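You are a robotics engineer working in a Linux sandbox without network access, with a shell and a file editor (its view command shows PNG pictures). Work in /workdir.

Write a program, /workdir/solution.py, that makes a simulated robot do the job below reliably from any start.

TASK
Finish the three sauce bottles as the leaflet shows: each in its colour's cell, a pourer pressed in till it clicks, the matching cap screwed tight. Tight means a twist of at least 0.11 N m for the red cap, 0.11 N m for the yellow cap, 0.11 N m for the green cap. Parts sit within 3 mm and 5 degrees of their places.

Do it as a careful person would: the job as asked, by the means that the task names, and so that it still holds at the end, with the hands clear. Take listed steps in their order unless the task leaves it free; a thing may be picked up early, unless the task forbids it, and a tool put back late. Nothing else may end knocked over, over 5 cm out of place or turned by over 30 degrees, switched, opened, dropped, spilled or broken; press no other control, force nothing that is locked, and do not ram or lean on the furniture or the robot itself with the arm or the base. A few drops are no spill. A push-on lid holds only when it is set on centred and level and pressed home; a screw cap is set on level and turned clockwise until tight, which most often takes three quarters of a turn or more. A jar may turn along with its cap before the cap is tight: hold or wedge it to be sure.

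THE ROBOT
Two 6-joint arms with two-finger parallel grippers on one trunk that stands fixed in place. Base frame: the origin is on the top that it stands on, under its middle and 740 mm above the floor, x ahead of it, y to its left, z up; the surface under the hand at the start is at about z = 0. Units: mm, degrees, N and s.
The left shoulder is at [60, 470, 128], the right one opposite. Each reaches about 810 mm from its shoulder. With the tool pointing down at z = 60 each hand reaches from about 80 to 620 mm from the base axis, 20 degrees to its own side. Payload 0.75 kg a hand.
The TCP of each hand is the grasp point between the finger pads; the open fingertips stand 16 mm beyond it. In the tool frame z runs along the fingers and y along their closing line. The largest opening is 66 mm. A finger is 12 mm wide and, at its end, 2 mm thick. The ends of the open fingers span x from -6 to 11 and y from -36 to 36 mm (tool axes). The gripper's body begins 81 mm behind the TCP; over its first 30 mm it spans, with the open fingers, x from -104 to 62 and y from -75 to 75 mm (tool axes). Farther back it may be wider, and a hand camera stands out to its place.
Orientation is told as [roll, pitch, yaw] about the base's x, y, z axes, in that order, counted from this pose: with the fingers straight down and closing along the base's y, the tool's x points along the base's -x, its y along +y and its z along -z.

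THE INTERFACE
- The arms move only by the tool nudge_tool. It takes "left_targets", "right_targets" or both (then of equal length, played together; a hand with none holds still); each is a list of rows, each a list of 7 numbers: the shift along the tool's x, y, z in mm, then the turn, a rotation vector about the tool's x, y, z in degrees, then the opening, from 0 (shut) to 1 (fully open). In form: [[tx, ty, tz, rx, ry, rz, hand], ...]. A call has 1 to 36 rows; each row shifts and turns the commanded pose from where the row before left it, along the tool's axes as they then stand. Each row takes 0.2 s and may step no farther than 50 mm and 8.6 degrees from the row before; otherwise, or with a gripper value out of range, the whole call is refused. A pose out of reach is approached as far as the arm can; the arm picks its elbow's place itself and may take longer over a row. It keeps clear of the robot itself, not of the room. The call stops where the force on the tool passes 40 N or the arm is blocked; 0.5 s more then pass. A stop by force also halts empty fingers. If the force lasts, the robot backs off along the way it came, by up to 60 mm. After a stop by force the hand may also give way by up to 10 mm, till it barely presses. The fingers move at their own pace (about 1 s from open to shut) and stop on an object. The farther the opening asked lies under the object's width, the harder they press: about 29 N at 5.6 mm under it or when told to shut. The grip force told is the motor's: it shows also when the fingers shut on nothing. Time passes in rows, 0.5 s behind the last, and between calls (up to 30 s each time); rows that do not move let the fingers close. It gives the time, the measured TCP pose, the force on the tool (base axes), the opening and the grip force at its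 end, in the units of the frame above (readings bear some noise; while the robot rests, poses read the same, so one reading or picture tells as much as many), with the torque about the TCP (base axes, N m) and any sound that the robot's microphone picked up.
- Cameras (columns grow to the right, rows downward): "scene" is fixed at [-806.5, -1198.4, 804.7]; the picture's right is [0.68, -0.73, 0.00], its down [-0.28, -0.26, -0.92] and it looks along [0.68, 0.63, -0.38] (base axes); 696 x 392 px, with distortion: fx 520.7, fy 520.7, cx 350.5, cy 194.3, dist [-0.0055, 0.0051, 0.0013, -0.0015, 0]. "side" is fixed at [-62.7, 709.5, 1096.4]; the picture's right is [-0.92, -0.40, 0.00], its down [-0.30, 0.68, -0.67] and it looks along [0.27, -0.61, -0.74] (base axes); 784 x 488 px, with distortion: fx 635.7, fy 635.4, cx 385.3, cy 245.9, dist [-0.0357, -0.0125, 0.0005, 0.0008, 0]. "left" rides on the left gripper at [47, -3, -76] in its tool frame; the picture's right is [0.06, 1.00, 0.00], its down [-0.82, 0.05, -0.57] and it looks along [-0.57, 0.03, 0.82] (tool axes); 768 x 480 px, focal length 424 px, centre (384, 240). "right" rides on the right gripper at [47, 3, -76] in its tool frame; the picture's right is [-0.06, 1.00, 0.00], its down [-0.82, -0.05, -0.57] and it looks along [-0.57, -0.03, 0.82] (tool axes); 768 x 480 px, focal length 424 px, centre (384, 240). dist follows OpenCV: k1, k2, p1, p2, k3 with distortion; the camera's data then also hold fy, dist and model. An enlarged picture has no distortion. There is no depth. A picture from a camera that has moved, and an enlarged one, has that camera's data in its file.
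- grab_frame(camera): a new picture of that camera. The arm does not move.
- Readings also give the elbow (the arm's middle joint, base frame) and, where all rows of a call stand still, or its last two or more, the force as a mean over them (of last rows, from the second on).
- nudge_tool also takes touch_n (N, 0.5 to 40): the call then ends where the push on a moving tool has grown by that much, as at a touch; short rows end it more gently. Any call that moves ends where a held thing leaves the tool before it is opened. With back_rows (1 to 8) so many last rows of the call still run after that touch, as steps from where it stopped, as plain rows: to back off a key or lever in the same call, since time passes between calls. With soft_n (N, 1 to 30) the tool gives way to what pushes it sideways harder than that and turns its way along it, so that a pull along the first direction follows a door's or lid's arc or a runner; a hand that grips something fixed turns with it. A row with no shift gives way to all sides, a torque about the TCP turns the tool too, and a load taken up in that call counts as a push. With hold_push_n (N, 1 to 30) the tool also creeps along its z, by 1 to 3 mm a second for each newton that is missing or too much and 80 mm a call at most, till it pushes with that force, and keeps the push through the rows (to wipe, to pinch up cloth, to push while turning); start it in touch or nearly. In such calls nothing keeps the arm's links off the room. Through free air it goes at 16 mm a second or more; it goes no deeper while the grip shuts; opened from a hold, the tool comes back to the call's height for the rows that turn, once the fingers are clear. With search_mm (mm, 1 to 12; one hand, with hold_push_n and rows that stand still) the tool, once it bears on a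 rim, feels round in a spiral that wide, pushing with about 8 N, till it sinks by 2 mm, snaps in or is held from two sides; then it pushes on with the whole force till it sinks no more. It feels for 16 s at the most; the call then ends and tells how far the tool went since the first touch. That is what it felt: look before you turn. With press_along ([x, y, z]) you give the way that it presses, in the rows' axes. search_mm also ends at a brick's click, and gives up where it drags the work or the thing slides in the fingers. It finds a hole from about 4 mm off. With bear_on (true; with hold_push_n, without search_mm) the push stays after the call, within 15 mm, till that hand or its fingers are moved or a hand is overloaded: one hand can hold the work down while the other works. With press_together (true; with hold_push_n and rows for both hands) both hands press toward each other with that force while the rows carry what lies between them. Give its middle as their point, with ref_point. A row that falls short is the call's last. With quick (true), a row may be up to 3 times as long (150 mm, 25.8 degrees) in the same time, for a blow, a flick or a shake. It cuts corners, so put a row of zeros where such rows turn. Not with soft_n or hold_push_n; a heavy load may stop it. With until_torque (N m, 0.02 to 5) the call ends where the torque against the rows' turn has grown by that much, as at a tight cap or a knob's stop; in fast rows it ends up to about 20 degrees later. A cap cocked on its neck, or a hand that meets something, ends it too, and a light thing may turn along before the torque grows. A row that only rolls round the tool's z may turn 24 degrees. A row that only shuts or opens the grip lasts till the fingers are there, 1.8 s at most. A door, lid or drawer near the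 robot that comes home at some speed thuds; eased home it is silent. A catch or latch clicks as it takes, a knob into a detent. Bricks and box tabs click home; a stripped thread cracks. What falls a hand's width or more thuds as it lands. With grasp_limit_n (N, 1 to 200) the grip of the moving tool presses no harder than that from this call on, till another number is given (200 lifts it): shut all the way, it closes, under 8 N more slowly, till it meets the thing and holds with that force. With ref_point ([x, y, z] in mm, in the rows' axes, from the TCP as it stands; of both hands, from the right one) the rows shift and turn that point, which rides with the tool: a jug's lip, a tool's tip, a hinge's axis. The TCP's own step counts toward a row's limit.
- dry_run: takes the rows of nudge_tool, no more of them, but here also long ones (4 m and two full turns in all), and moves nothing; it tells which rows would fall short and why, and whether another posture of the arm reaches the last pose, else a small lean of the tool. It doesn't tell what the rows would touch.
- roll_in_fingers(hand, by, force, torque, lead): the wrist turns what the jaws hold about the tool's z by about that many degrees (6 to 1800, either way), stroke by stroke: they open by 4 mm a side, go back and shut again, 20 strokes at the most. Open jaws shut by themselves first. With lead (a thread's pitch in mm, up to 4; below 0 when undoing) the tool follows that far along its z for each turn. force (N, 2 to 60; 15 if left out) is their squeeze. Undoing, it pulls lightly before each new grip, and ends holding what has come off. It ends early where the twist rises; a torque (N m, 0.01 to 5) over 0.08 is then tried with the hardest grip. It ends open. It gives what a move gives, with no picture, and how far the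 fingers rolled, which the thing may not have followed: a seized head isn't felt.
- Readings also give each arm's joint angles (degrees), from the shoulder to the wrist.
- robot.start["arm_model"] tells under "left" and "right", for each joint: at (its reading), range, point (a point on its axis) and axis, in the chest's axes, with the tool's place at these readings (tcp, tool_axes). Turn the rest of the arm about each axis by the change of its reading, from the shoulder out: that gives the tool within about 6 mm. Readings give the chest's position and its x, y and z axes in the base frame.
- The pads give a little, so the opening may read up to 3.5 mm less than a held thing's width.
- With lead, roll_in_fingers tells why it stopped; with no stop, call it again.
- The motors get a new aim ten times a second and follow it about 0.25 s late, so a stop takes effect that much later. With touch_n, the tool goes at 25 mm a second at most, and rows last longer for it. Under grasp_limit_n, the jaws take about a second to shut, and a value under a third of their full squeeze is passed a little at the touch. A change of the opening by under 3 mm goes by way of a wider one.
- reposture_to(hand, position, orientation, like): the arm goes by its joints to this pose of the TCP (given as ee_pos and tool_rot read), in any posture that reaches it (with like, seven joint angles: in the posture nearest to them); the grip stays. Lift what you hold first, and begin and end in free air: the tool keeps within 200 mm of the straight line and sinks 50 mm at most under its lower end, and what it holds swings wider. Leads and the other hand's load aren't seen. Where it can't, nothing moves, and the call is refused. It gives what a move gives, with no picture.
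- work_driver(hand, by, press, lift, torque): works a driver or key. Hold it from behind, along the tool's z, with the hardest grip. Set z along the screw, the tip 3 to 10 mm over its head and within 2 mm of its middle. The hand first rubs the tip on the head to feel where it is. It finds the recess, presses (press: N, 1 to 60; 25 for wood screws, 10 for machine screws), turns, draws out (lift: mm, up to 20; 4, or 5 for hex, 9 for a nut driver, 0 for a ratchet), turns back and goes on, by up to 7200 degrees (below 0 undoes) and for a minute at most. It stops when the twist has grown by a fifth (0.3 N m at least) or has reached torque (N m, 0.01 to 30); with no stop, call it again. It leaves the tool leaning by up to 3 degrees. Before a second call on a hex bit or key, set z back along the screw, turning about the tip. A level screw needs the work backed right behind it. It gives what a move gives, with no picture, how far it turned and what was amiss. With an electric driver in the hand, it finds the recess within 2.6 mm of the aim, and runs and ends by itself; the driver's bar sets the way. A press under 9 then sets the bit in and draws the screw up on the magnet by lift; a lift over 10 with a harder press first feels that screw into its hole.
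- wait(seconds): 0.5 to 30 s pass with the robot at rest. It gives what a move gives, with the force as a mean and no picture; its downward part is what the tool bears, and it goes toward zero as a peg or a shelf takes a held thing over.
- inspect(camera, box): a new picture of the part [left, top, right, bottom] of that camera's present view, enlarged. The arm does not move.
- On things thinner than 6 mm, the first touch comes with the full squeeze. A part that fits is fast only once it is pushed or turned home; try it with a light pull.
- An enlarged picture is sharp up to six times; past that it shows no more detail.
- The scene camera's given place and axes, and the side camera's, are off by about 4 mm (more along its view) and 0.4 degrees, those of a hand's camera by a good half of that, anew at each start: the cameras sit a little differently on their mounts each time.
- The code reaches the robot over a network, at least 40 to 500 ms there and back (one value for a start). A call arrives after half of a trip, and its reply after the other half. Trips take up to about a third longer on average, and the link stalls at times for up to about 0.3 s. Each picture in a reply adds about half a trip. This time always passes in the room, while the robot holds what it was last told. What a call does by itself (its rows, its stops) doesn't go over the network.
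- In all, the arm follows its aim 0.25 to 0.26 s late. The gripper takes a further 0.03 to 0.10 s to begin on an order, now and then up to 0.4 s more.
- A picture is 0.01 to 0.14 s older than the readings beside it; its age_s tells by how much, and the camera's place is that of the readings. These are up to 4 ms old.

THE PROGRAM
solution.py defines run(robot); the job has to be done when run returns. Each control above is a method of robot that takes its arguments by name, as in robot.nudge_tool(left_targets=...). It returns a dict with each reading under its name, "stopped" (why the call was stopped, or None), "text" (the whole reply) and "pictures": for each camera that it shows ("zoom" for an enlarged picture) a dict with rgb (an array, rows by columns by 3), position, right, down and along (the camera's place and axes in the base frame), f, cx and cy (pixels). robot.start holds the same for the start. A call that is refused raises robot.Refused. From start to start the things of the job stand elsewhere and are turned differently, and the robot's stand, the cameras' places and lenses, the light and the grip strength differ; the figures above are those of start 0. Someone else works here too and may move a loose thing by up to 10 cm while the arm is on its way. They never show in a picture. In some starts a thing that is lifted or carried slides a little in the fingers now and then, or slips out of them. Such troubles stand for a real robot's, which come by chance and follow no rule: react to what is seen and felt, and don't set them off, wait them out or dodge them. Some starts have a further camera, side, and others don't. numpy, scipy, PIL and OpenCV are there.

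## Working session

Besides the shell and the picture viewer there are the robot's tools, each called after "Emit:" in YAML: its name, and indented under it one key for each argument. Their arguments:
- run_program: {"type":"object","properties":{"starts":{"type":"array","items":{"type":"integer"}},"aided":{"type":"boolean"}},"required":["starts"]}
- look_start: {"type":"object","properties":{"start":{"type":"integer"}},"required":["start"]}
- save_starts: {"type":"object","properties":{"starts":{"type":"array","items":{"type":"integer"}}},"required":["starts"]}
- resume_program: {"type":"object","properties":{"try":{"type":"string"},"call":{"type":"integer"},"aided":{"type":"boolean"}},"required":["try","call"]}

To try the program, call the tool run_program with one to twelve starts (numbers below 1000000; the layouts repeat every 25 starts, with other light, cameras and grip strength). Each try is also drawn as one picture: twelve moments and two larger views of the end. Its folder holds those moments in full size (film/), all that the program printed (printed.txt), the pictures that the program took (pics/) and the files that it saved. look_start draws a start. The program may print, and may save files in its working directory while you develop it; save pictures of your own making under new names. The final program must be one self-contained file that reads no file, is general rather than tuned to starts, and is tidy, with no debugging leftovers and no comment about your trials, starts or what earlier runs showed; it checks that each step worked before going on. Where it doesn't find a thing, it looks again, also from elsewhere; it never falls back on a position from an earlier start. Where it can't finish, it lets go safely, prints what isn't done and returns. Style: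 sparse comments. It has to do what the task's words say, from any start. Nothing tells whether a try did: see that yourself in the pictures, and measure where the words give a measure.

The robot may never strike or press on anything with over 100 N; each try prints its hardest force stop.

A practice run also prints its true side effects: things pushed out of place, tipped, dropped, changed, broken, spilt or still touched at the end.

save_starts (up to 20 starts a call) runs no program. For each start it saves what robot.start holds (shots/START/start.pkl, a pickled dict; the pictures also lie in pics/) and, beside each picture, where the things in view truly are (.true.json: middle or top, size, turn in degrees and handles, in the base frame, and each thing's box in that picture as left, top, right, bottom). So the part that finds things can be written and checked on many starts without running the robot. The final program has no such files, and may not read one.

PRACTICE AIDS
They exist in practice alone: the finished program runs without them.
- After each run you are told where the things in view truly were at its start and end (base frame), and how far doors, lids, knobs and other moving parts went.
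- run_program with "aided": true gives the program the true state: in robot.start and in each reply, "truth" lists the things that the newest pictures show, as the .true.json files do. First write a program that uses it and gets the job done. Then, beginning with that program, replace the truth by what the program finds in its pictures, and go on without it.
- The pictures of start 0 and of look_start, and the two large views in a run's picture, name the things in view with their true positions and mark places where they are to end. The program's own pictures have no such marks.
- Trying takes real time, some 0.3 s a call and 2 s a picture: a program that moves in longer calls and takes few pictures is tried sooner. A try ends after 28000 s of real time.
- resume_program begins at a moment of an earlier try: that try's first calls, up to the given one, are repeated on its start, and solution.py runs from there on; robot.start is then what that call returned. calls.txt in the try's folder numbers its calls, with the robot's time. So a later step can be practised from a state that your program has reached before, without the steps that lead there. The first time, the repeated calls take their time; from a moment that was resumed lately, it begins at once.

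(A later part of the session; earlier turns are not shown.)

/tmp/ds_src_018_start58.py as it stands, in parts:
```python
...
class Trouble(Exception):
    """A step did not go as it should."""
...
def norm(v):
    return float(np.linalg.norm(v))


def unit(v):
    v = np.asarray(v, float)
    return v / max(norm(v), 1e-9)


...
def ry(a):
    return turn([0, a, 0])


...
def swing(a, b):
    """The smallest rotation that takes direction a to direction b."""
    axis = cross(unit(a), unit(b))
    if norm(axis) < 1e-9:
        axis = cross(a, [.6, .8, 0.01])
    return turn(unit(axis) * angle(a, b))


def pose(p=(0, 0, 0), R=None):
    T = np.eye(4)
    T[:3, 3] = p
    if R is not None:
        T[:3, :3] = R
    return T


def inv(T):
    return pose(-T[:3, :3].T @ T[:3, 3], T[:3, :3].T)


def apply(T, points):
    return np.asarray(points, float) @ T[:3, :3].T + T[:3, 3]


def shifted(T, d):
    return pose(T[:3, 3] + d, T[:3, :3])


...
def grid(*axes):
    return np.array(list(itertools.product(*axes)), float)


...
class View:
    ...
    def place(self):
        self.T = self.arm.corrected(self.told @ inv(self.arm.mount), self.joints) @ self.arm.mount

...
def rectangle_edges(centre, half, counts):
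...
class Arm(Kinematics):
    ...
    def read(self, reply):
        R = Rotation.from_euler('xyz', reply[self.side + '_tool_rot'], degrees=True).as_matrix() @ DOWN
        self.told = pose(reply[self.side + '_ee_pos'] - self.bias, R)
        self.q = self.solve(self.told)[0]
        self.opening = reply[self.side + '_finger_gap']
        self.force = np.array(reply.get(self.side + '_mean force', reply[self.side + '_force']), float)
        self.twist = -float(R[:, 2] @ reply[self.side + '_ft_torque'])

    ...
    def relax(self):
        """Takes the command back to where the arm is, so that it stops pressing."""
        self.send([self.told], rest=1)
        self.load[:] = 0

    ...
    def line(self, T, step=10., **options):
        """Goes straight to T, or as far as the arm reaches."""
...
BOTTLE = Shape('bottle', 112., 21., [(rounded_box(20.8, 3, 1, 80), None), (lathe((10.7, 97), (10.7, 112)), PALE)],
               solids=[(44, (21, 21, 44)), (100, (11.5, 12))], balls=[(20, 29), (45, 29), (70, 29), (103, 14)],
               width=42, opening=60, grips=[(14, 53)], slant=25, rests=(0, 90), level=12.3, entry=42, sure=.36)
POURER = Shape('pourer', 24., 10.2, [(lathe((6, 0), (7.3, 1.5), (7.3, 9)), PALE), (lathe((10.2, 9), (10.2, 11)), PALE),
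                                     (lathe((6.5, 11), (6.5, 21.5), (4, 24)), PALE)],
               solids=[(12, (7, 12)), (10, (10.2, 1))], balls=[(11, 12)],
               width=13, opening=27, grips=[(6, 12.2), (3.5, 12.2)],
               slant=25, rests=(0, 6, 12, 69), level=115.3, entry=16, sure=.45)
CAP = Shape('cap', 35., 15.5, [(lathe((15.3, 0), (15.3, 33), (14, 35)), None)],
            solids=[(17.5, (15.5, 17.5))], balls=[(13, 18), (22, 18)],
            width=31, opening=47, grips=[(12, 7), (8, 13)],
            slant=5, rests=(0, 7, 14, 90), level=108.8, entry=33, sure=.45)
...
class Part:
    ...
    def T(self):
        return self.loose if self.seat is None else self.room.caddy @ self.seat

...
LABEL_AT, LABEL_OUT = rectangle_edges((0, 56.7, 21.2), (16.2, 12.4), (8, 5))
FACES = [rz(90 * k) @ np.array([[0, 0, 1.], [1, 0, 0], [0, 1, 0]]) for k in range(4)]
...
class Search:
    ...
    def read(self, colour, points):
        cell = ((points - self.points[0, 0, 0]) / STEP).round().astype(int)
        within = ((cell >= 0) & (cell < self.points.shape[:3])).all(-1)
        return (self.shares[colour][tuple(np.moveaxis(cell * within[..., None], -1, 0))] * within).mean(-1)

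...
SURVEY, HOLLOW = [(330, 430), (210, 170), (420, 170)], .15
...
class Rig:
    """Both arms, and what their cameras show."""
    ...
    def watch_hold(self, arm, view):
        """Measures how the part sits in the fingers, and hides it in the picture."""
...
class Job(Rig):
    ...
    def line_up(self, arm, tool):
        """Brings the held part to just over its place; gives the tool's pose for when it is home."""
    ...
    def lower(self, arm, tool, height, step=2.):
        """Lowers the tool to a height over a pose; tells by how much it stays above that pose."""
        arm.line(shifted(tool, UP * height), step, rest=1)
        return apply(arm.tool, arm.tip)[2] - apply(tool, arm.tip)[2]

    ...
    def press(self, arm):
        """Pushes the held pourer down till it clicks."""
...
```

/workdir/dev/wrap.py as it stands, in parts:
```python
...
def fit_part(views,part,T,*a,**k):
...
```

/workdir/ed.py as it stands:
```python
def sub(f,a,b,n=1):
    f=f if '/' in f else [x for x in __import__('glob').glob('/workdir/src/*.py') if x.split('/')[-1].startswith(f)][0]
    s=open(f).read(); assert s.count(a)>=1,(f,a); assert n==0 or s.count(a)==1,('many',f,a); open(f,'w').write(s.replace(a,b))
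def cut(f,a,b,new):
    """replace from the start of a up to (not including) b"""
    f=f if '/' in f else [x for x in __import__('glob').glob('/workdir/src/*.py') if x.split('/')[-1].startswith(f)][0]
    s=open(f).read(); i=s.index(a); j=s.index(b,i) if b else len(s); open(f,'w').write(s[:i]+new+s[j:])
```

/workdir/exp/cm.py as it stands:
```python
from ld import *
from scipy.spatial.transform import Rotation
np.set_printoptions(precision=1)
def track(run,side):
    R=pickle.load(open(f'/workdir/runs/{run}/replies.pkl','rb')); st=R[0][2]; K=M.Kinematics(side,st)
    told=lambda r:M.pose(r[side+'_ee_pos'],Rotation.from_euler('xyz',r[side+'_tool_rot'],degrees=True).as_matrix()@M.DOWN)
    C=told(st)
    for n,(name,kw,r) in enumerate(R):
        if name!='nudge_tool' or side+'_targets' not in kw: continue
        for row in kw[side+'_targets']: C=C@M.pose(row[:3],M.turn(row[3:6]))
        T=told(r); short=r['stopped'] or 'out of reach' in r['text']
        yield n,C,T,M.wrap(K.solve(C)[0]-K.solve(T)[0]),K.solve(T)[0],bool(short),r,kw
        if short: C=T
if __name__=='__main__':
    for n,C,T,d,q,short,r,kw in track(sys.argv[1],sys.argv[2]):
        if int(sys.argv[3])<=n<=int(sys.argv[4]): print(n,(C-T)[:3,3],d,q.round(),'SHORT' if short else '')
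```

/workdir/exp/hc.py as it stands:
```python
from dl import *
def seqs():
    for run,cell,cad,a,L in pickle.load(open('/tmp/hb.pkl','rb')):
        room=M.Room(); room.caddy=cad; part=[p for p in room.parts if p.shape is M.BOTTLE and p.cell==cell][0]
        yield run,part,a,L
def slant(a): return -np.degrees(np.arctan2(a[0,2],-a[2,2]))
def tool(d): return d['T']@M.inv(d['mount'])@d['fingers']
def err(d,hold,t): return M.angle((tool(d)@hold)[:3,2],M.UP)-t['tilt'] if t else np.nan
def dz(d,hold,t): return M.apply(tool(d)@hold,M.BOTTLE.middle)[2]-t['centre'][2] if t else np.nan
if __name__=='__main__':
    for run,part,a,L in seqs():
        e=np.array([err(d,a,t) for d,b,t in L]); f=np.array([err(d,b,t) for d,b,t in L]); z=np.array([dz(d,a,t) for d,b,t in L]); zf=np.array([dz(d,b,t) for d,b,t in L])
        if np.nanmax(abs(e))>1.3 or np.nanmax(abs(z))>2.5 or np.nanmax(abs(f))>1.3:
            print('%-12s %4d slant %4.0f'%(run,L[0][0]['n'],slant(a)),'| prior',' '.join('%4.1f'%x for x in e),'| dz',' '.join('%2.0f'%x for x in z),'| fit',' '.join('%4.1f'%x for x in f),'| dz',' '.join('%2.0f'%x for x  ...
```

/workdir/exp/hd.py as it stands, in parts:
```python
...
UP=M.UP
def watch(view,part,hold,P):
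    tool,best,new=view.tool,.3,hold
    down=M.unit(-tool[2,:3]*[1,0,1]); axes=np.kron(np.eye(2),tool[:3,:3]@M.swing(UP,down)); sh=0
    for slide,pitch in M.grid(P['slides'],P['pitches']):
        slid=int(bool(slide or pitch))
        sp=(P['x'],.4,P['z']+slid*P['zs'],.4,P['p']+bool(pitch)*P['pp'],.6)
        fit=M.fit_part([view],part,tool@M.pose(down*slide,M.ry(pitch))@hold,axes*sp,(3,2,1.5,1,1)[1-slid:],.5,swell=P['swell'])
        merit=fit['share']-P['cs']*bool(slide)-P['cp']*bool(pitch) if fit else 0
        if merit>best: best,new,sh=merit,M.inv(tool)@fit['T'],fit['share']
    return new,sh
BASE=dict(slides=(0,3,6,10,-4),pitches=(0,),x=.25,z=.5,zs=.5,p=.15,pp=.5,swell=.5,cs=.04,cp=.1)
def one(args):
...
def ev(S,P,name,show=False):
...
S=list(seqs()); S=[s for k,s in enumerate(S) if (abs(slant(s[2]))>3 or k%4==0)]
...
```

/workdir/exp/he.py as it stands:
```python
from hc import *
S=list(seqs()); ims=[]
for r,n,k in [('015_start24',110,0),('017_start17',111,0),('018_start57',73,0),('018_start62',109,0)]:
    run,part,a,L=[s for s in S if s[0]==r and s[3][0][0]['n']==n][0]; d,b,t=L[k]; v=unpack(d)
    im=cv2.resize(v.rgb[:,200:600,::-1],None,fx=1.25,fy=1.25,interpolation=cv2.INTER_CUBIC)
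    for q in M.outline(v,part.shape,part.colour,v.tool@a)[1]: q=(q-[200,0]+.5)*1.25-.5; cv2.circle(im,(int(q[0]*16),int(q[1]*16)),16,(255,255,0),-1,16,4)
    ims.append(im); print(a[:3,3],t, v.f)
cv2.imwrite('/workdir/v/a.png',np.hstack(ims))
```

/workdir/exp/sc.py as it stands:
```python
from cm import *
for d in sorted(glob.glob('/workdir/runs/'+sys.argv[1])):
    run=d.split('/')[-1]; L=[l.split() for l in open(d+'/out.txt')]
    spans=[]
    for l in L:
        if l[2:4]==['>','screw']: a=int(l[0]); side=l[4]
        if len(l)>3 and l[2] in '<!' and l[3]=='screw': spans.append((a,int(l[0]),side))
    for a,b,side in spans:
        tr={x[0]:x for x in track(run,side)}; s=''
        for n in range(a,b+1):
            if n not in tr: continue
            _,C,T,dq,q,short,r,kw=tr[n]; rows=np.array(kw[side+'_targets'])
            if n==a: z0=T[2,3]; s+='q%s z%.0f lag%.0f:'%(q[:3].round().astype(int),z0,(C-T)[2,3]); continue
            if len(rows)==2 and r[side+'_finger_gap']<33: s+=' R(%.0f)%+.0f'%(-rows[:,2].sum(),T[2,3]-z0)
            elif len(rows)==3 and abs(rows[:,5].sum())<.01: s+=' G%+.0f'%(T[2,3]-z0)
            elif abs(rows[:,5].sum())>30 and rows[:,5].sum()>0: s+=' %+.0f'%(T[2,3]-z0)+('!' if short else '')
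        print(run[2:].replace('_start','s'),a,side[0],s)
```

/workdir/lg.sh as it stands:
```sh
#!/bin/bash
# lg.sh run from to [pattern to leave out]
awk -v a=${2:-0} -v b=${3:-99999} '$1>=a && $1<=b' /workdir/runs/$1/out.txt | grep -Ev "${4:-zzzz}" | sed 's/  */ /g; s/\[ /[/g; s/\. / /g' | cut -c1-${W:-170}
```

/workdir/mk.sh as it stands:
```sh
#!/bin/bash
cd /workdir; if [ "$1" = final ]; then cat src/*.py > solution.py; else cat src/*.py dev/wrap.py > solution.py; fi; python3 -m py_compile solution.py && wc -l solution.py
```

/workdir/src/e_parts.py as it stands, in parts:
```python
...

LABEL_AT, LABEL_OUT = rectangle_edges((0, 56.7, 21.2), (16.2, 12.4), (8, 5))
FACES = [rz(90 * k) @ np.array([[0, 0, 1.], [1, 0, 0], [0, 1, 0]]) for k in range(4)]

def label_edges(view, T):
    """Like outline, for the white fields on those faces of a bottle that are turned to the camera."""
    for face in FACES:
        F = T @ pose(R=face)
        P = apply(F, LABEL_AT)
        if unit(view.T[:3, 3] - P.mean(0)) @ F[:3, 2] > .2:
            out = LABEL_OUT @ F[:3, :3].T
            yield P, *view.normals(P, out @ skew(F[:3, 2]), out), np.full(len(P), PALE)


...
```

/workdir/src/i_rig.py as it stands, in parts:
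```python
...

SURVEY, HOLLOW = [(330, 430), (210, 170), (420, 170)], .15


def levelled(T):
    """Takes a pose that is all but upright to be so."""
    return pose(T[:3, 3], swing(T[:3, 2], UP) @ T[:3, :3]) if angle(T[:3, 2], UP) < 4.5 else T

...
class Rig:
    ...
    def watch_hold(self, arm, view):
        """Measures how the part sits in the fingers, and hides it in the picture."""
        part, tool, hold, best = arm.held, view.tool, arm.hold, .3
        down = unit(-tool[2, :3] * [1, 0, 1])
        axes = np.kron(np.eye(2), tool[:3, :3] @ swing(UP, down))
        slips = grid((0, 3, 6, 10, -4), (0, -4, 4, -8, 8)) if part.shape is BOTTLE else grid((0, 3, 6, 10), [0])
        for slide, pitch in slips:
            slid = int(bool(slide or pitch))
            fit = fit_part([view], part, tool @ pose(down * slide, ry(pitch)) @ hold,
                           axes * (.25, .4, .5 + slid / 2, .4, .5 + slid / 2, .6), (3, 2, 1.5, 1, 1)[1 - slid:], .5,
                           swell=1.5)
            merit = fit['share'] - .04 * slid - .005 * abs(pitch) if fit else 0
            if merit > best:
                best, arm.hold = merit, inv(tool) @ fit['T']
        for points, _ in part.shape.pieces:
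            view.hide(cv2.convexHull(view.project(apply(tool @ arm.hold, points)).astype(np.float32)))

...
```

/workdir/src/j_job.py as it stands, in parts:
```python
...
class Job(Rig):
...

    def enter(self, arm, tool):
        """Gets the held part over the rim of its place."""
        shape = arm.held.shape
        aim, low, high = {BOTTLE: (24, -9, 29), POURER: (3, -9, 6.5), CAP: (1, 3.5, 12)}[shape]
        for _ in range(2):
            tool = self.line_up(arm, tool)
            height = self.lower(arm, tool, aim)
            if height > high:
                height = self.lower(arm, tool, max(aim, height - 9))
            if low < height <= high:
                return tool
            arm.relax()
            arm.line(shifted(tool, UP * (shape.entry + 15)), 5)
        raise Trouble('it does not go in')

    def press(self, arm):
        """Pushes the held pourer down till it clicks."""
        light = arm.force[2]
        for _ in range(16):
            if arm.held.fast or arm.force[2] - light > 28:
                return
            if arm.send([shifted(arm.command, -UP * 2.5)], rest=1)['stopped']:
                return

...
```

```bash
cd /workdir && sed -i "s/for r,n,k in .*/for r,n,k in [('017_start17',143,0),('017_start17',143,3),('015_start21',163,1),('018_start56',142,1)]:/" exp/he.py && python3 exp/he.py; W=150 ./lg.sh 017_start17 134 143 'caddy'
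```

```text
[12.24  0.   69.12] {'name': 'green sauce bottle', 'centre': [401.0, -44.0, 122.0], 'size': [42.0, 42.0, 112.0], 'yaw': 22.0, 'tilt': 0, 'foot_top_z': [66.0, 179.0]} 424.5
[12.24  0.   69.12] {'name': 'green sauce bottle', 'centre': [366.0, 41.0, 131.0], 'size': [42.0, 42.0, 112.0], 'yaw': 21.0, 'tilt': 4, 'foot_top_z': [73.0, 189.0]} 424.5
[-53.25   0.    33.28] {'name': 'yellow sauce bottle', 'centre': [180.0, 74.0, 78.0], 'size': [42.0, 42.0, 112.0], 'yaw': -120.0, 'tilt': 6, 'foot_top_z': [20.0, 137.0]} 424.5
[-47.07   0.    41.99] {'name': 'red sauce bottle', 'centre': [118.0, 253.0, 90.0], 'size': [42.0, 42.0, 112.0], 'yaw': 136.0, 'tilt': 6, 'foot_top_z': [31.0, 149.0]} 424.5
 134 258  l 2 [373.4 -6.7 213.7] g 65.6 F [-8.1 9.8 -8.1] tz 0.06 q6 93.0
 135 260  l 7 [372.9 7.9 249.6] g 65.6 F [0 -1 -6.7] tz 0.07 q6 93.8
 135 260 > advance gbottle[405 -44 67.] t3
 135 260 < choose [right hold(slant 7 w 42 [12.3 0 68.7]) T[408.5 -42.3 80.4] z[7 0 -100.]] 
 135 260 < choose [right hold(slant 7 w 42 [12.3 0 68.7]) T[408.5 -42.3 80.4] z[7 0 -100.]] 
 135 260 > take right gbottle[405 -44 67.] t3 hold(slant 7 w 42 [12.3 0 68.7]) T[408.5 -42.3 80.4] z[7 0 -100.] []
 136 264  l 14 [220.3 432.4 279.2] g 65.6 F [7.9 -3.1 5.6] tz 0.03 q6 17.7
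 137 267  r 14 [400.3 -42.5 145.3] g 59.4 F [-14.5 -21.1 -7.4] tz 0.0 q6 30.2
 139 269  r 7 [393.1 -52.6 152.4] g 59.4 F [-3.4 -4.7 1.6] tz 0.02 q6 30.7
 139 269 settle 1 [-0 -0 -0 -0.1 0.1 0.1]
 140 273  r 15 [401.6 -48.9 82.1] g 59.4 F [2.1 5.1 5.7] tz -0.04 q6 30.9
 141 275  r 3 [400.4 -47.2 79.5] g 41.6 F [-0.9 3.3 4.2] tz -0.01 q6 31.5
 141 275 > lift right
 142 278 truth green sauce bottle [401.0, -44.0, 122.0] 22.0 0
 142 278  r 12 [400.9 -48.9 133.3] g 41.6 F [-1.9 -2.8 -10.7] tz 0.01 q6 30.5
 143 278 hold T[12.2 0 69.1] z[-13 0 -99.] share 0.24 [0 0 0 0 0 0.]
 143 278 < lift v143 
 143 278 > enter right T[407.6 -41 82.4] z[12 5 -99.]
 143 278 > line_up right T[407.6 -41 82.4] z[12 5 -99.]
```

View /workdir/v/a.png

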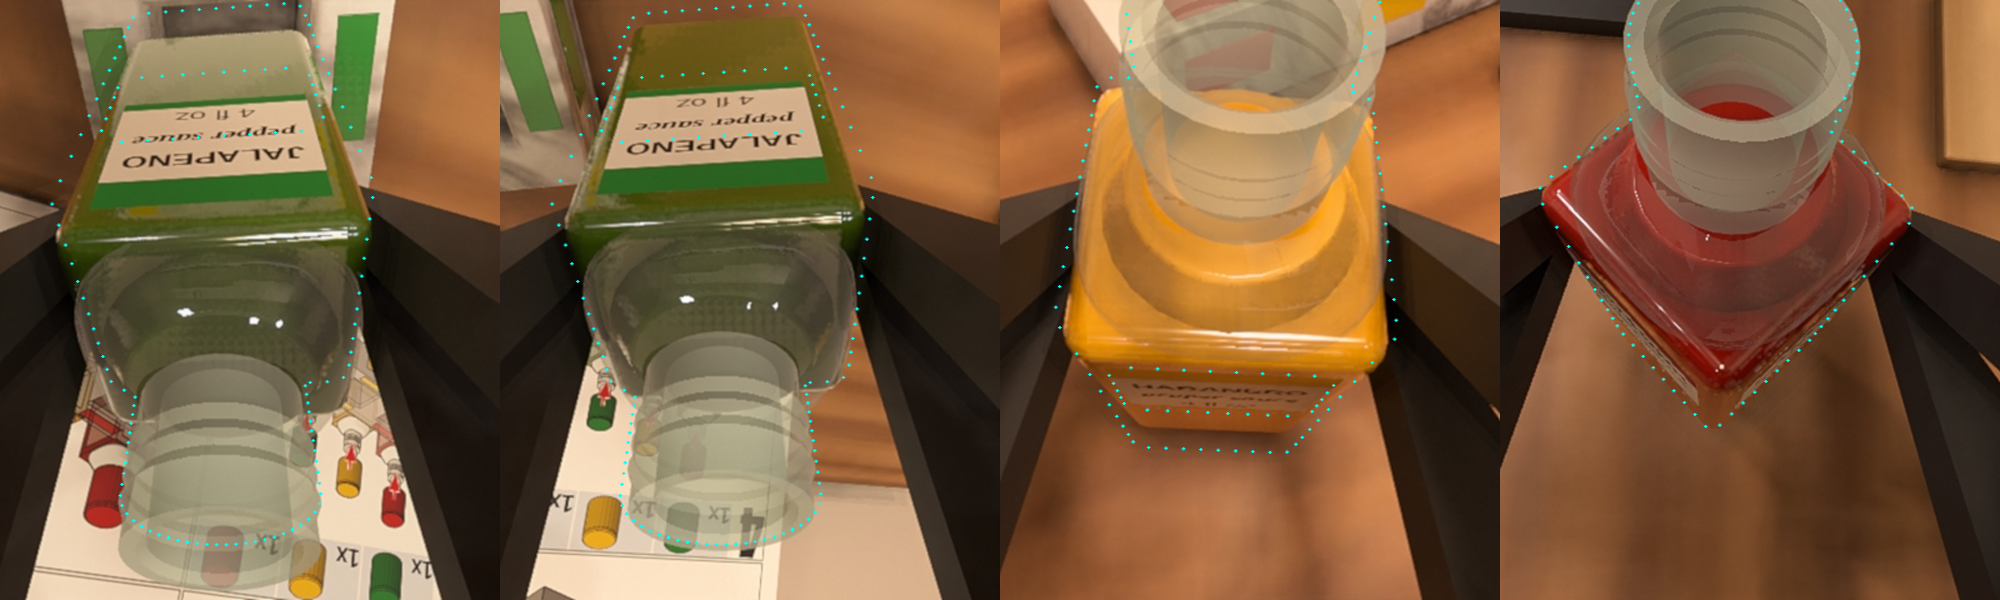

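```bash
cd /workdir && python3 - <<'E'
s=open('exp/hd.py').read()
s=s.replace("for slide,pitch in M.grid(P['slides'],P['pitches']):","for slide,(aside,pitch) in M.itertools.product(P['slides'],P['others']):")
s=s.replace("slid=int(bool(slide or pitch))","slid=int(bool(slide or pitch or aside))")
s=s.replace("sp=(P['x'],","sp=(P['x']+.5*bool(aside),").replace("M.pose(down*slide,M.ry(pitch))","M.pose(down*slide+M.swing(UP,down)[:,0]*aside,M.ry(pitch))")
s=s.replace("-P['cp']*bool(pitch)","-P['cp']*bool(pitch)-P['ca']*bool(aside)").replace("pitches=(0,),","others=((0,0),(3,0),(-3,0),(0,7),(0,-7)),ca=.1,").replace("cp=.1)","cp=.16)").replace("pp=.5","pp=.85")
open('exp/hd.py','w').write(s)
E
time OMP_NUM_THREADS=1 python3 exp/hd.py 'ca=.1!' 'ca=.1,p=.08!'  'ca=.16,p=.15,x=.4!'
```

```text
recorded                    | p rms 0.36 >1.5  0 z rms 0.59 >2.5  0 sh 0.00 | p rms 1.41 >1.5 37 z rms 1.66 >2.5 25 sh 0.00 | p rms 1.70 >1.5 17 z rms 1.33 >2.5  2 sh 0.00 
ca=.1!                      | p rms 0.35 >1.5  0 z rms 0.47 >2.5  0 sh 0.61 | p rms 0.51 >1.5  4 z rms 0.72 >2.5  2 sh 0.54 | p rms 0.92 >1.5  4 z rms 1.03 >2.5  2 sh 0.48 
   015_start21   163 slant  -60 | p -0.6 -4.6 | dz  1  2 | sh 0.63 0.00
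   015_start6    139 slant  -53 | p  0.8 -3.8 | dz  0 -1 | sh 0.36 0.51
   016_start15   164 slant   60 | p -0.9 -2.2 | dz -2  1 | sh 0.37 0.39
   017_start17   143 slant    7 | p  0.3  0.3  0.4  1.6 -1.6 -0.0 -0.1 -0.2 -0.2 | dz  0 -0 -1 -3 -3  0  1 -0  0 | sh 0.47 0.52 0.56 0.47 0.46 0.57 0.57 0.56 0.58
   018_start55   148 slant  -53 | p  0.3 -0.2 | dz  0 -2 | sh 0.00 0.42
   020_start68   147 slant  -60 | p -0.4  2.7 | dz -0  0 | sh 0.62 0.41
   020_start69   108 slant  -15 | p  0.4  0.2  0.2 -1.5 -1.6 | dz  0 -0  0  1  1 | sh 0.43 0.44 0.43 0.46 0.44
   020_start69   164 slant  -45 | p -0.5 -0.7 | dz  2 -3 | sh 0.54 0.45
ca=.1,p=.08!                | p rms 0.39 >1.5  0 z rms 0.47 >2.5  0 sh 0.60 | p rms 0.55 >1.5  6 z rms 0.73 >2.5  1 sh 0.52 | p rms 0.94 >1.5  4 z rms 1.01 >2.5  1 sh 0.47 
   015_start21   163 slant  -60 | p -0.6 -4.6 | dz  1  2 | sh 0.62 0.00
   015_start6    139 slant  -53 | p  0.8 -3.8 | dz  0 -1 | sh 0.37 0.47
   016_start15   164 slant   60 | p -1.1 -2.4 | dz -2  1 | sh 0.37 0.37
   017_start17   143 slant    7 | p  0.3  0.3  0.3  1.4 -1.7  0.1  0.0 -0.0 -0.1 | dz  0 -0 -1  0 -0  1  1 -0  0 | sh 0.49 0.51 0.53 0.38 0.44 0.55 0.53 0.55 0.58
   018_start52   139 slant  -15 | p  0.8  0.8  0.1 -0.1 -0.1  0.6  0.3  0.2  0.4  0.3  1.6 | dz  2  1  1  1  1  0  1  0 -0  0 -0 | sh 0.48 0.47 0.53 0.49 0.51 0.41 0.48 0.55 0.51 0.36 0.37
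   018_start62   109 slant   23 | p  0.0 -0.1 -1.7  1.9 -0.7 | dz -1 -1  4 -1  0 | sh 0.41 0.40 0.00 0.51 0.54
   020_start60   147 slant   15 | p -0.0 -0.1 -0.1 -0.3  1.6 | dz  0  1  0  1  1 | sh 0.63 0.65 0.52 0.61 0.51
   020_start68   147 slant  -60 | p -0.4  2.8 | dz -0  0 | sh 0.62 0.39
   020_start69   108 slant  -15 | p  0.6  0.5  0.4 -1.5 -1.5 | dz -1 -0 -0  1  1 | sh 0.41 0.41 0.41 0.47 0.43
   020_start69   164 slant  -45 | p -0.3 -0.6 | dz  2 -3 | sh 0.49 0.43
ca=.16,p=.15,x=.4!          | p rms 0.35 >1.5  0 z rms 0.48 >2.5  0 sh 0.61 | p rms 0.52 >1.5  3 z rms 0.60 >2.5  0 sh 0.54 | p rms 0.94 >1.5  4 z rms 1.04 >2.5  3 sh 0.49 
   015_start21   163 slant  -60 | p -0.6 -4.7 | dz  1  2 | sh 0.64 0.00
   015_start6    139 slant  -53 | p  0.8 -4.0 | dz  0 -1 | sh 0.35 0.50
   016_start15   164 slant   60 | p -1.0 -2.3 | dz -2  1 | sh 0.40 0.38
   017_start17   143 slant    7 | p  0.3  0.3  0.4  1.5 -1.7 -0.0 -0.1 -0.3 -0.2 | dz  0 -0 -1  0 -0  0  1 -0  0 | sh 0.48 0.51 0.56 0.39 0.44 0.57 0.57 0.56 0.58
   018_start55   148 slant  -53 | p  0.3 -0.2 | dz  0 -2 | sh 0.00 0.42
   020_start68   147 slant  -60 | p -0.4  2.7 | dz -0  0 | sh 0.64 0.41
   020_start69   108 slant  -15 | p  0.4  0.2  0.1 -1.6 -1.5 | dz -0 -0  0  1  1 | sh 0.43 0.43 0.42 0.47 0.47
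   020_start69   164 slant  -45 | p -0.5 -0.7 | dz  2 -3 | sh 0.56 0.51
real	5m42.048s
user	10m47.714s
sys	0m0.967s
```

```bash
cd /workdir && python3 - <<'E'
import sys; sys.path.insert(0,'/workdir')
from ed import *
cut('i','''        part, tool, hold, best = arm.held, view.tool, arm.hold, .3''','''        for points, _ in part.shape.pieces:''','''        part, tool, hold, best = arm.held, view.tool, arm.hold, .3
        plumb = swing(UP, unit(-tool[2, :3] * [1, 0, 1]))
        axes, clear = np.kron(np.eye(2), tool[:3, :3] @ plumb), part.shape is BOTTLE
        for aside, slide, pitch in BOTTLE_SLIPS if clear else SLIPS:
            slipped = any((aside, slide, pitch))
            play = 1 if slipped else .5
            spread = .8 if aside else .3, .4, play, .4, .15 if clear and not pitch else play, .6
            fit = fit_part([view], part, tool @ pose(plumb @ (aside, 0, slide), ry(pitch)) @ hold, axes * spread,
                           (3, 2, 1.5, 1, 1)[1 - slipped:], .5, swell=.5 if clear else 1.5)
            merit = fit['share'] - .04 * bool(slide) - .16 * bool(aside or pitch) if fit else 0
            if merit > best:
                best, arm.hold = merit, inv(tool) @ fit['T']
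''')
sub('i','''SURVEY, HOLLOW = [(330, 430), (210, 170), (420, 170)], .15
''','''SURVEY, HOLLOW = [(330, 430), (210, 170), (420, 170)], .15
# How a held part may have moved in the fingers: aside, down and in pitch.
SLIPS = [(0, slide, 0) for slide in (0, 3, 6, 10)]
BOTTLE_SLIPS = [(aside, slide, pitch) for slide in (0, 3, 6, 10, -4)
                for aside, pitch in ((0, 0), (3, 0), (-3, 0), (0, 7), (0, -7))]
''')
sub('e','''LABEL_AT, LABEL_OUT = rectangle_edges((0, 56.7, 21.2), (16.2, 12.4), (8, 5))
''','''FAR_LABEL, NEAR_LABEL = [rectangle_edges((0, 56.6, 21.2), (16.15, 12.3), counts) for counts in ((8, 5), (20, 12))]
''')
sub('e','''    for face in FACES:
        F = T @ pose(R=face)
        P = apply(F, LABEL_AT)
        if unit(view.T[:3, 3] - P.mean(0)) @ F[:3, 2] > .2:
            out = LABEL_OUT @ F[:3, :3].T
''','''    at, outward = NEAR_LABEL if norm(view.T[:3, 3] - apply(T, BOTTLE.middle)) < 135 else FAR_LABEL
    for face in FACES:
        F = T @ pose(R=face)
        P = apply(F, at)
        if unit(view.T[:3, 3] - P.mean(0)) @ F[:3, 2] > .2:
            out = outward @ F[:3, :3].T
''')
cut('j','''    def enter(self, arm, tool):''','''    def press(self, arm):''','''    def sinks(self, arm, tool, aim, low, high):
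        """Whether the tool, lowered to aim over a pose, comes to rest between low and high."""
        height = self.lower(arm, tool, aim)
        if height > high:
            height = self.lower(arm, tool, max(aim, height - 9))
        return low < height <= high

    def enter(self, arm, tool):
        """Gets the held part over the rim of its place."""
        shape = arm.held.shape
        stages = {BOTTLE: [(24, -9, 29), (16, -9, 21)], POURER: [(3, -9, 6.5)], CAP: [(1, 3.5, 12)]}[shape]
        for _ in range(2):
            tool = self.line_up(arm, tool)
            if all(self.sinks(arm, tool, *stage) for stage in stages):
                return tool
            arm.relax()
            arm.line(shifted(tool, UP * (shape.entry + 15)), 5)
        raise Trouble('it does not go in')

''')
E
grep -n 'LABEL_' src/*.py dev/wrap.py; cat > exp/hh.py <<'E'
import hd
from hd import *
def watch(view,part,hold,P):
    arm=types.SimpleNamespace(held=part,hold=hold); M.Rig.watch_hold(None,arm,view); return arm.hold,0
hd.watch=watch
hd.S[:]=list(seqs())
ev(hd.S,None,'rec'); ev(hd.S,{},'src',True)
print([round(M.norm(L[0][0]['T'][:3,3]-M.apply(tool(L[0][0])@L[-1][1],M.BOTTLE.middle))) for r,p,a,L in hd.S[::4]])
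E
time OMP_NUM_THREADS=1 python3 exp/hh.py
```

```text
rec                         | p rms 0.38 >1.5  1 z rms 0.91 >2.5 13 sh 0.00 | p rms 1.41 >1.5 37 z rms 1.66 >2.5 25 sh 0.00 | p rms 1.70 >1.5 17 z rms 1.33 >2.5  2 sh 0.00 
src                         | p rms 0.34 >1.5  0 z rms 0.67 >2.5  3 sh 0.00 | p rms 0.51 >1.5  3 z rms 0.63 >2.5  0 sh 0.00 | p rms 0.94 >1.5  4 z rms 1.06 >2.5  2 sh 0.00 
   015_start21   163 slant  -60 | p -0.6 -4.7 | dz  1  2 | sh 0.00 0.00
   015_start22   111 slant   -0 | p  0.4  0.4  0.8  0.3 -0.8 | dz 25 24 11  2  1 | sh 0.00 0.00 0.00 0.00 0.00
   015_start6    139 slant  -53 | p  0.8 -3.9 | dz  0 -1 | sh 0.00 0.00
   016_start15   164 slant   60 | p -1.0 -2.3 | dz -2  1 | sh 0.00 0.00
   017_start17   143 slant    7 | p  0.3  0.3  0.4  1.4 -1.7  0.0 -0.1 -0.2 -0.2 | dz  0 -0 -1  0 -0  1  1 -0  0 | sh 0.00 0.00 0.00 0.00 0.00 0.00 0.00 0.00 0.00
   018_start55   148 slant  -53 | p  0.3 -0.2 | dz  0 -2 | sh 0.00 0.00
   020_start68   147 slant  -60 | p -0.4  2.7 | dz -0  0 | sh 0.00 0.00
   020_start69   108 slant  -15 | p  0.4  0.2  0.2 -1.5 -1.6 | dz  0 -0  0  1  1 | sh 0.00 0.00 0.00 0.00 0.00
   020_start69   164 slant  -45 | p -0.5 -0.8 | dz  2 -3 | sh 0.00 0.00
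[95, 97, 105, 94, 110, 99, 95, 102, 94, 101, 107, 92, 102, 97, 100, 99, 94, 99, 100, 98, 100, 97, 105, 107, 93, 95, 97, 94, 97, 110, 100, 96, 99, 103, 98, 106, 94, 97, 83, 97, 97, 103, 98]
real	4m14.137s
user	8m5.178s
sys	0m0.944s
```

```bash
cd /workdir && python3 - <<'E'
import sys; sys.path.insert(0,'/workdir')
from ed import *
sub('i','''BOTTLE_SLIPS = [(aside, slide, pitch) for slide in (0, 3, 6, 10, -4)
                for aside, pitch in ((0, 0), (3, 0), (-3, 0), (0, 7), (0, -7))]
''','''BOTTLE_SLIPS = SLIPS + [(0, slide, 0) for slide in (15, 20, 25, -4)] + [
    (aside, slide, pitch) for slide in (0, 3, 6, 10, -4) for aside, pitch in ((3, 0), (-3, 0), (0, 7), (0, -7))]
''')
E
OMP_NUM_THREADS=1 python3 exp/hh.py | head -4; ./mk.sh; python3 exp/sc.py '020_start5*' | head -30
```

```text
rec                         | p rms 0.38 >1.5  1 z rms 0.91 >2.5 13 sh 0.00 | p rms 1.41 >1.5 37 z rms 1.66 >2.5 25 sh 0.00 | p rms 1.70 >1.5 17 z rms 1.33 >2.5  2 sh 0.00 
src                         | p rms 0.34 >1.5  0 z rms 0.47 >2.5  0 sh 0.00 | p rms 0.51 >1.5  3 z rms 0.63 >2.5  0 sh 0.00 | p rms 0.94 >1.5  4 z rms 1.06 >2.5  2 sh 0.00 
   015_start21   163 slant  -60 | p -0.6 -4.7 | dz  1  2 | sh 0.00 0.00
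   015_start6    139 slant  -53 | p  0.8 -3.9 | dz  0 -1 | sh 0.00 0.00
2194 solution.py
0s54 288 r q[67 30 64] z138 lag-12: -1 -1 -3 R(11)-3 G-2 -3 -4 -5 R(-0)-3 G-7 -8 -8!
0s54 352 r q[74 19 81] z139 lag-17: -1 -2 -3 R(13)-3 G-4 -5 -5 R(-8)-6 -7 R(7)-7 G-6 -7
0s54 415 r q[61 46 36] z138 lag-22: -1 -1 R(9)-1 G-2 G+1 +5 +2 -3 R(13)-2 G-2 +1 -6 -7!
0s59 422 r q[67 33 56] z150 lag-3: -1 -2 R(10)-2 -3 R(-5)-4 G-6 -7 R(-4)-7 -8 R(-1)-8 -10 R(5)-10 G-10 -7 -9!
0s59 495 r q[66 17 83] z147 lag-15: -1 -2 -3 R(12)-3 G-5 -5 -5 R(-9)-7 -7 R(5)-7 G-7 -8 R(-5)-4 -4!
0s59 576 l q[-64  17  85] z137 lag-6: -1 -2 -4 R(14)-4 G-4 -4 -4 R(-8)-5 -6 R(9)-6 G-6 -7 -7!
```

```bash
cd /workdir && W=130 ./lg.sh 020_start54 411 445 'caddy'; python3 exp/sc.py '020_start[67]*'
```

```text
 411 825 truth red cap [331.0, 16.0, 154.0] 79.0 2
 411 825  r 7 [328.8 19.4 160.2] g 29.3 F [-6.8 -12.3 -2.6] tz 0.01 q6 -47.0
 412 827 truth red cap [333.0, 17.0, 159.0] 79.0 2
 412 827  r 7 [330.4 19.7 164.7] g 29.3 F [2.5 4 5.6] tz 0.06 q6 -47.0
 413 829  r 7 [329.4 21.1 163.3] g 29.3 F [-4.6 -10.9 -1.3] tz 0.05 q6 -47.1
 413 829 settle 3 [-0.3 -0.2 -0.4 1.7 -1.2 0.1]
 414 829 hold T[-1.8 -0.1 23.5] z[1 0 -100.] share 0.57 [-0.5 -0 0.9 0 -0.4 0 ]
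 414 829 < line_up T[330.7 13 132.3] z[-0 0 -100.] cpu 7
 415 833 truth red cap [333.0, 18.0, 132.0] 79.0 0
 415 833  r 17 [330.5 21.2 137.9] g 29.3 F [-12.4 -22.7 -1.9] tz -0.03 q6 -46.9
 415 833 < lower 6.44 
 415 833 < enter T[330.7 13 132.3] z[-0 0 -100.] cpu 7
 415 833 > fasten right T[330.7 13 132.3] z[-0 0 -100.]
 415 833 > screw right
 415 833 > stroke right
 415 833 < stroke [-165 165.] 
 416 841  r 21 [328 23.1 137.1] g 29.3 F [9.1 18.9 18.7] tz 0.05 q6 52.6
 417 842  r 3 [328.2 22.7 137.2] g 29.3 F [-11.6 -16.9 -3.9] tz 0.0 q6 52.5
 418 848 truth red cap [334.0, 13.0, 131.0] -113.0 2
 418 848 truth white pourer [334.0, 13.0, 128.0] 2
 418 848  r 19 [330.3 21.1 136.7] g 29.3 F [-11 -16.5 -5.4] tz 0.08 q6 144.5
 419 850  r 2 [330.2 22.1 136.5] g 29.3 F [10.9 20.8 9.2] tz 0.01 q6 144.8
 420 851 truth red cap [333.0, 17.0, 130.0] -113.0 0
 420 851  r 2 [330.2 21.1 136.7] g 41.5 F [-4.5 -8.9 -4.1] tz -0.03 q6 144.8
 421 858  r 36 [331.4 21 139.3] g 41.5 F [-7.8 -15.5 -5.8] tz -0.02 q6 -140.8
 422 860  r 3 [331.1 21.2 139.3] g 41.5 F [0.2 1.9 1.1] tz -0.05 q6 -164.9
 423 861  r 3 [330.4 21.4 132.4] g 41.5 F [10.6 20 4.3] tz 0.01 q6 -165.0
 424 862  r 3 [329.7 21 135.8] g 41.5 F [-4.9 -7.7 -6 ] tz 0.03 q6 -165.0
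 425 863  r 3 [330.2 21.8 139.1] g 30.4 F [5.5 9.8 0.1] tz 0.01 q6 -165.0
 426 869 truth red sauce bottle [333.0, 16.0, 73.0] -160.0 1
 426 869 truth red cap [333.0, 15.0, 134.0] 148.0 1
 426 869 truth white pourer [333.0, 15.0, 132.0] 1
 426 869  r 21 [329.8 21 142.6] g 30.4 F [-2.6 -4.7 -3.4] tz 0.09 q6 -65.3
 427 870 truth red sauce bottle [333.0, 17.0, 68.0] -160.0 1
 427 870 truth red cap [333.0, 16.0, 130.0] 148.0 1
 427 870  r 4 [330 21.5 138.1] g 30.4 F [11.1 23.1 11.7] tz -0.04 q6 -65.2
 428 876 truth red sauce bottle [333.0, 16.0, 71.0] -161.0 2
 428 876 truth red cap [333.0, 14.0, 132.0] 48.0 2
 428 876  r 21 [330.7 19.7 140.4] g 30.4 F [-4.1 -7.9 -2.4] tz 0.01 q6 34.2
 429 878 truth red sauce bottle [333.0, 17.0, 68.0] -160.0 1
 429 878 truth red cap [333.0, 16.0, 129.0] 48.0 1
 429 878  r 4 [330.3 21.8 136.8] g 30.4 F [0.5 1 6.5] tz 0.0 q6 34.9
 430 883  r 21 [329.7 22.8 135.2] g 30.5 F [8.8 14.7 16.2] tz 0.04 q6 134.6
 431 884  r 2 [329.6 22.8 135.4] g 30.5 F [6.4 12.6 3.2] tz 0.02 q6 134.7
 432 885  r 2 [329.6 22.8 135.4] g 42.4 F [5.7 11 2.5] tz 0.0 q6 134.7
 433 893  r 36 [330.5 22.8 134 ] g 42.4 F [-0.5 -0.2 -1.7] tz 0.04 q6 -149.0
 434 894  r 2 [330.1 22.2 134.9] g 42.4 F [-1.8 -3.6 -2.8] tz -0.03 q6 -164.9
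 435 895  r 2 [330.4 22.1 135 ] g 42.4 F [11.5 22 5.6] tz -0.01 q6 -165.2
 436 896  r 2 [330.7 20.8 128.6] g 42.4 F [14.5 26.9 4.9] tz -0.03 q6 -165.2
 437 897  r 3 [331 21 132.] g 42.4 F [-2.5 -4.6 -7.4] tz 0.01 q6 -165.2
 438 898 truth white pourer [334.0, 16.0, 129.0] 1
 438 898  r 3 [330.3 21.3 136.1] g 30.4 F [-5.7 -10.5 -1.8] tz 0.05 q6 -165.2
 439 903 truth red sauce bottle [333.0, 16.0, 74.0] -160.0 2
 439 903 truth red cap [333.0, 14.0, 132.0] -150.0 2
 439 903  r 21 [330.2 19.5 138.9] g 30.4 F [-10.1 -19.5 -9.8] tz 0.05 q6 -65.7
 440 904 truth red sauce bottle [333.0, 18.0, 68.0] -160.0 0
 440 904 truth red cap [333.0, 18.0, 127.0] -151.0 0
 440 904  r 4 [329.6 22.8 133.1] g 30.5 F [4.2 8 10.9] tz -0.01 q6 -65.3
 441 910  r 21 [330 22.8 132.2] g 30.4 F [-12 -23.1 -5.7] tz 0.06 q6 34.5
 442 913  r 21 [329.3 22.5 131.1] g 30.0 F [2.3 6.2 2.9] tz -0.18 q6 67.9 >> stopped in row 8 (right hand): the torque grew by the
 442 913 > tighten right 0.05
 443 914  r 3 [329.4 22.4 131.1] g 30.0 F [-1.3 -2.3 -1.7] tz 0.07 q6 68.7
 444 915  r 3 [329 22.5 131.1] g 30.0 F [-1.3 -2.8 -0.6] tz 0.23 q6 69.9
 445 916  r 3 [329 22.4 131.1] g 30.0 F [0.7 0.5 2.1] tz 0.27 q6 71.1
0s60 310 r q[53 39 48] z136 lag8: -0 +1 -2 R(2)-2 G-5 -4 -6 -7 R(6)-6 G-4 -5 -5!
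0s60 398 l q[-55  44  39] z135 lag-14: -1 -2 -3 R(16)+1 G-4 -4 -2 -7 R(8)+0 G-7 -8 -8!
0s60 477 l q[-50  28  68] z132 lag-15: -1 -2 -3 R(12)-3 G-4 -5 R(-7)-6 -6 -7 R(7)-7 G-5 -6 R(-9)-6 -6!
0s64 391 r q[58 25 71] z141 lag-16: -1 -2 -3 R(15)-3 G-2 -3 -4 R(-6)-4 -4 R(8)-4 G-7 -7 R(-8)-4 -4!
0s64 473 r q[62 43 41] z142 lag1: -1 +0 R(-11)-1 -3 R(6)-3 G-4 -4 -2 -6 R(-7)-6 G-6 -7 -7!
0s64 555 l q[-57  19  80] z142 lag-13: -1 -2 -3 R(14)-3 G-2 -2 R(-8)-2 -3 R(-0)-3 -4 R(10)-4 G-6 -7 -8!
0s65 338 r q[49 40 47] z138 lag14: -1 -0 +0 R(-7)+0 G-6 -5 R(-8)-2 -2 -9 R(0)-9 G-12 -13 -14!
0s65 429 r q[39 12 92] z138 lag-3: -1 -2 -3 R(12)-3 G-3 -4 -4 R(-6)-4 -5 R(7)-5 G-5 -6 -6!
0s65 525 r q[45 23 75] z140 lag-13: -1 -2 -3 R(12)-3 G-1 -2 R(-6)-2 -3 R(-2)-3 -4 R(12)-4 G-6 -6 R(1)-7 -7!
0s66 360 r q[75 28 67] z143 lag-9: -1 -2 -4 R(13)-1 G-3 -4 R(-0)-4 -4 R(-1)-4 -6 R(10)-3 G-7 -8 R(-1)-8 -8!
0s66 448 l q[-65  16  85] z144 lag-14: -1 -2 -2 R(16)-2 G-4 -4 R(-1)-4 -5 -5 R(8)-5 G-5 -6 -6!
0s66 531 l q[-56  11  93] z142 lag-13: -1 -2 R(4)-2 -3 R(9)-3 G-3 -3 R(-4)-3 -3 R(3)-4 -5 R(2)-5 G-4 -5 -5!
0s68 363 r q[55 45 37] z138 lag-10: -1 -2 -3 R(24)+9 G-0 G-4 -5 -6 -7 R(20)+4 G-12 -9
0s68 483 l q[-47  22  77] z138 lag-17: -1 -2 -3 R(6)-3 G-5 -5 -4 -4 R(-3)-4 G-10 -10 -10!
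0s68 570 l q[-53  35  56] z136 lag-11: -1 -2 -3 R(11)-3 G-6 -6 -5 R(-5)-3 -2 R(4)-0 G-4 -1
0s69 344 r q[58 26 70] z139 lag-14: -1 -2 -3 R(8)-3 G-4 -5 -6 -7 R(2)-7 G-7 -8 -8!
0s69 400 r q[67 22 76] z138 lag-14: -1 -2 -3 R(10)-3 G-3 -4 -5 -4 R(1)-4 G-6 -7 -7!
0s69 478 r q[76 22 77] z138 lag-12: -1 -2 -3 R(2)-3 G-3 G-2 -2 R(-9)-3 -4 -4 R(-7)-5 G-9 -9 -9!
0s71 412 r q[56 27 68] z142 lag-10: -1 -2 R(4)-2 -2 R(0)-3 G-2 -3 -2 -5 R(-3)-5 G-6 -6 R(0)-7 -7!
0s71 479 r q[49 15 87] z141 lag-15: -1 -2 -3 R(11)-2 G-3 -3 -4 -4 R(2)-4 G-5 -6 -6!
0s71 543 r q[60 46 35] z144 lag-9: -1 -2 R(5)-2 G+2 +1 +0 -1 R(5)-1 G-6 -4 -9 -10!
0s72 356 r q[57 24 73] z140 lag-12: -1 -2 -3 R(13)-4 G-3 -4 -5 -6 R(8)-6 G-5 -6 -6! -7!
0s72 456 l q[-62  37  52] z137 lag-11: -1 -2 -2 R(14)-1 G-4 -4 -4 -6 R(3)-5 G-6 -7 -7!
0s72 544 l q[-58  22  77] z137 lag-14: -1 -2 -3 R(14)-3 G-3 -4 R(-8)-4 -4 -5 R(8)-5 G-5 -6 -6!
0s73 361 l q[-57  21  78] z138 lag-14: -1 -2 -4 R(14)-4 G-4 -4 R(-7)-4 -4 R(-2)-4 -5 R(11)-5 G-7 -7 R(0)-7 -6!
0s73 419 r q[59 26 69] z144 lag-12: -1 -2 -3 R(12)-3 G-2 -3 R(-6)-4 -4 R(0)-4 -6 R(7)-5 G-6 -7 -6!
0s73 479 r q[63 44 40] z138 lag-16: -1 -2 -3 R(12)-3 G-2 -2 R(-7)-3 -4 R(12)-4 -5 R(-9)-5 G-7 -8 -8!
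0s75 445 l q[-50  46  35] z140 lag-12: -1 R(5)-1 -1 R(10)-1 G+2 +1 +0 -1 R(9)-1 G-6 -7 -8 -8!
0s75 515 r q[61 46 33] z149 lag-8: -2 -2 R(18)+1 G-4 -2 G-2 -3 +0 R(-3)+0 G-3 G-3 -1 -4 -6!
0s75 634 r q[68 40 45] z142 lag11: +2 R(-3)+1 -2 -2 R(-8)-2 G-4 -4 -5 -5 R(-1)-6 G-5 -5 R(-8)-5 -6!
```

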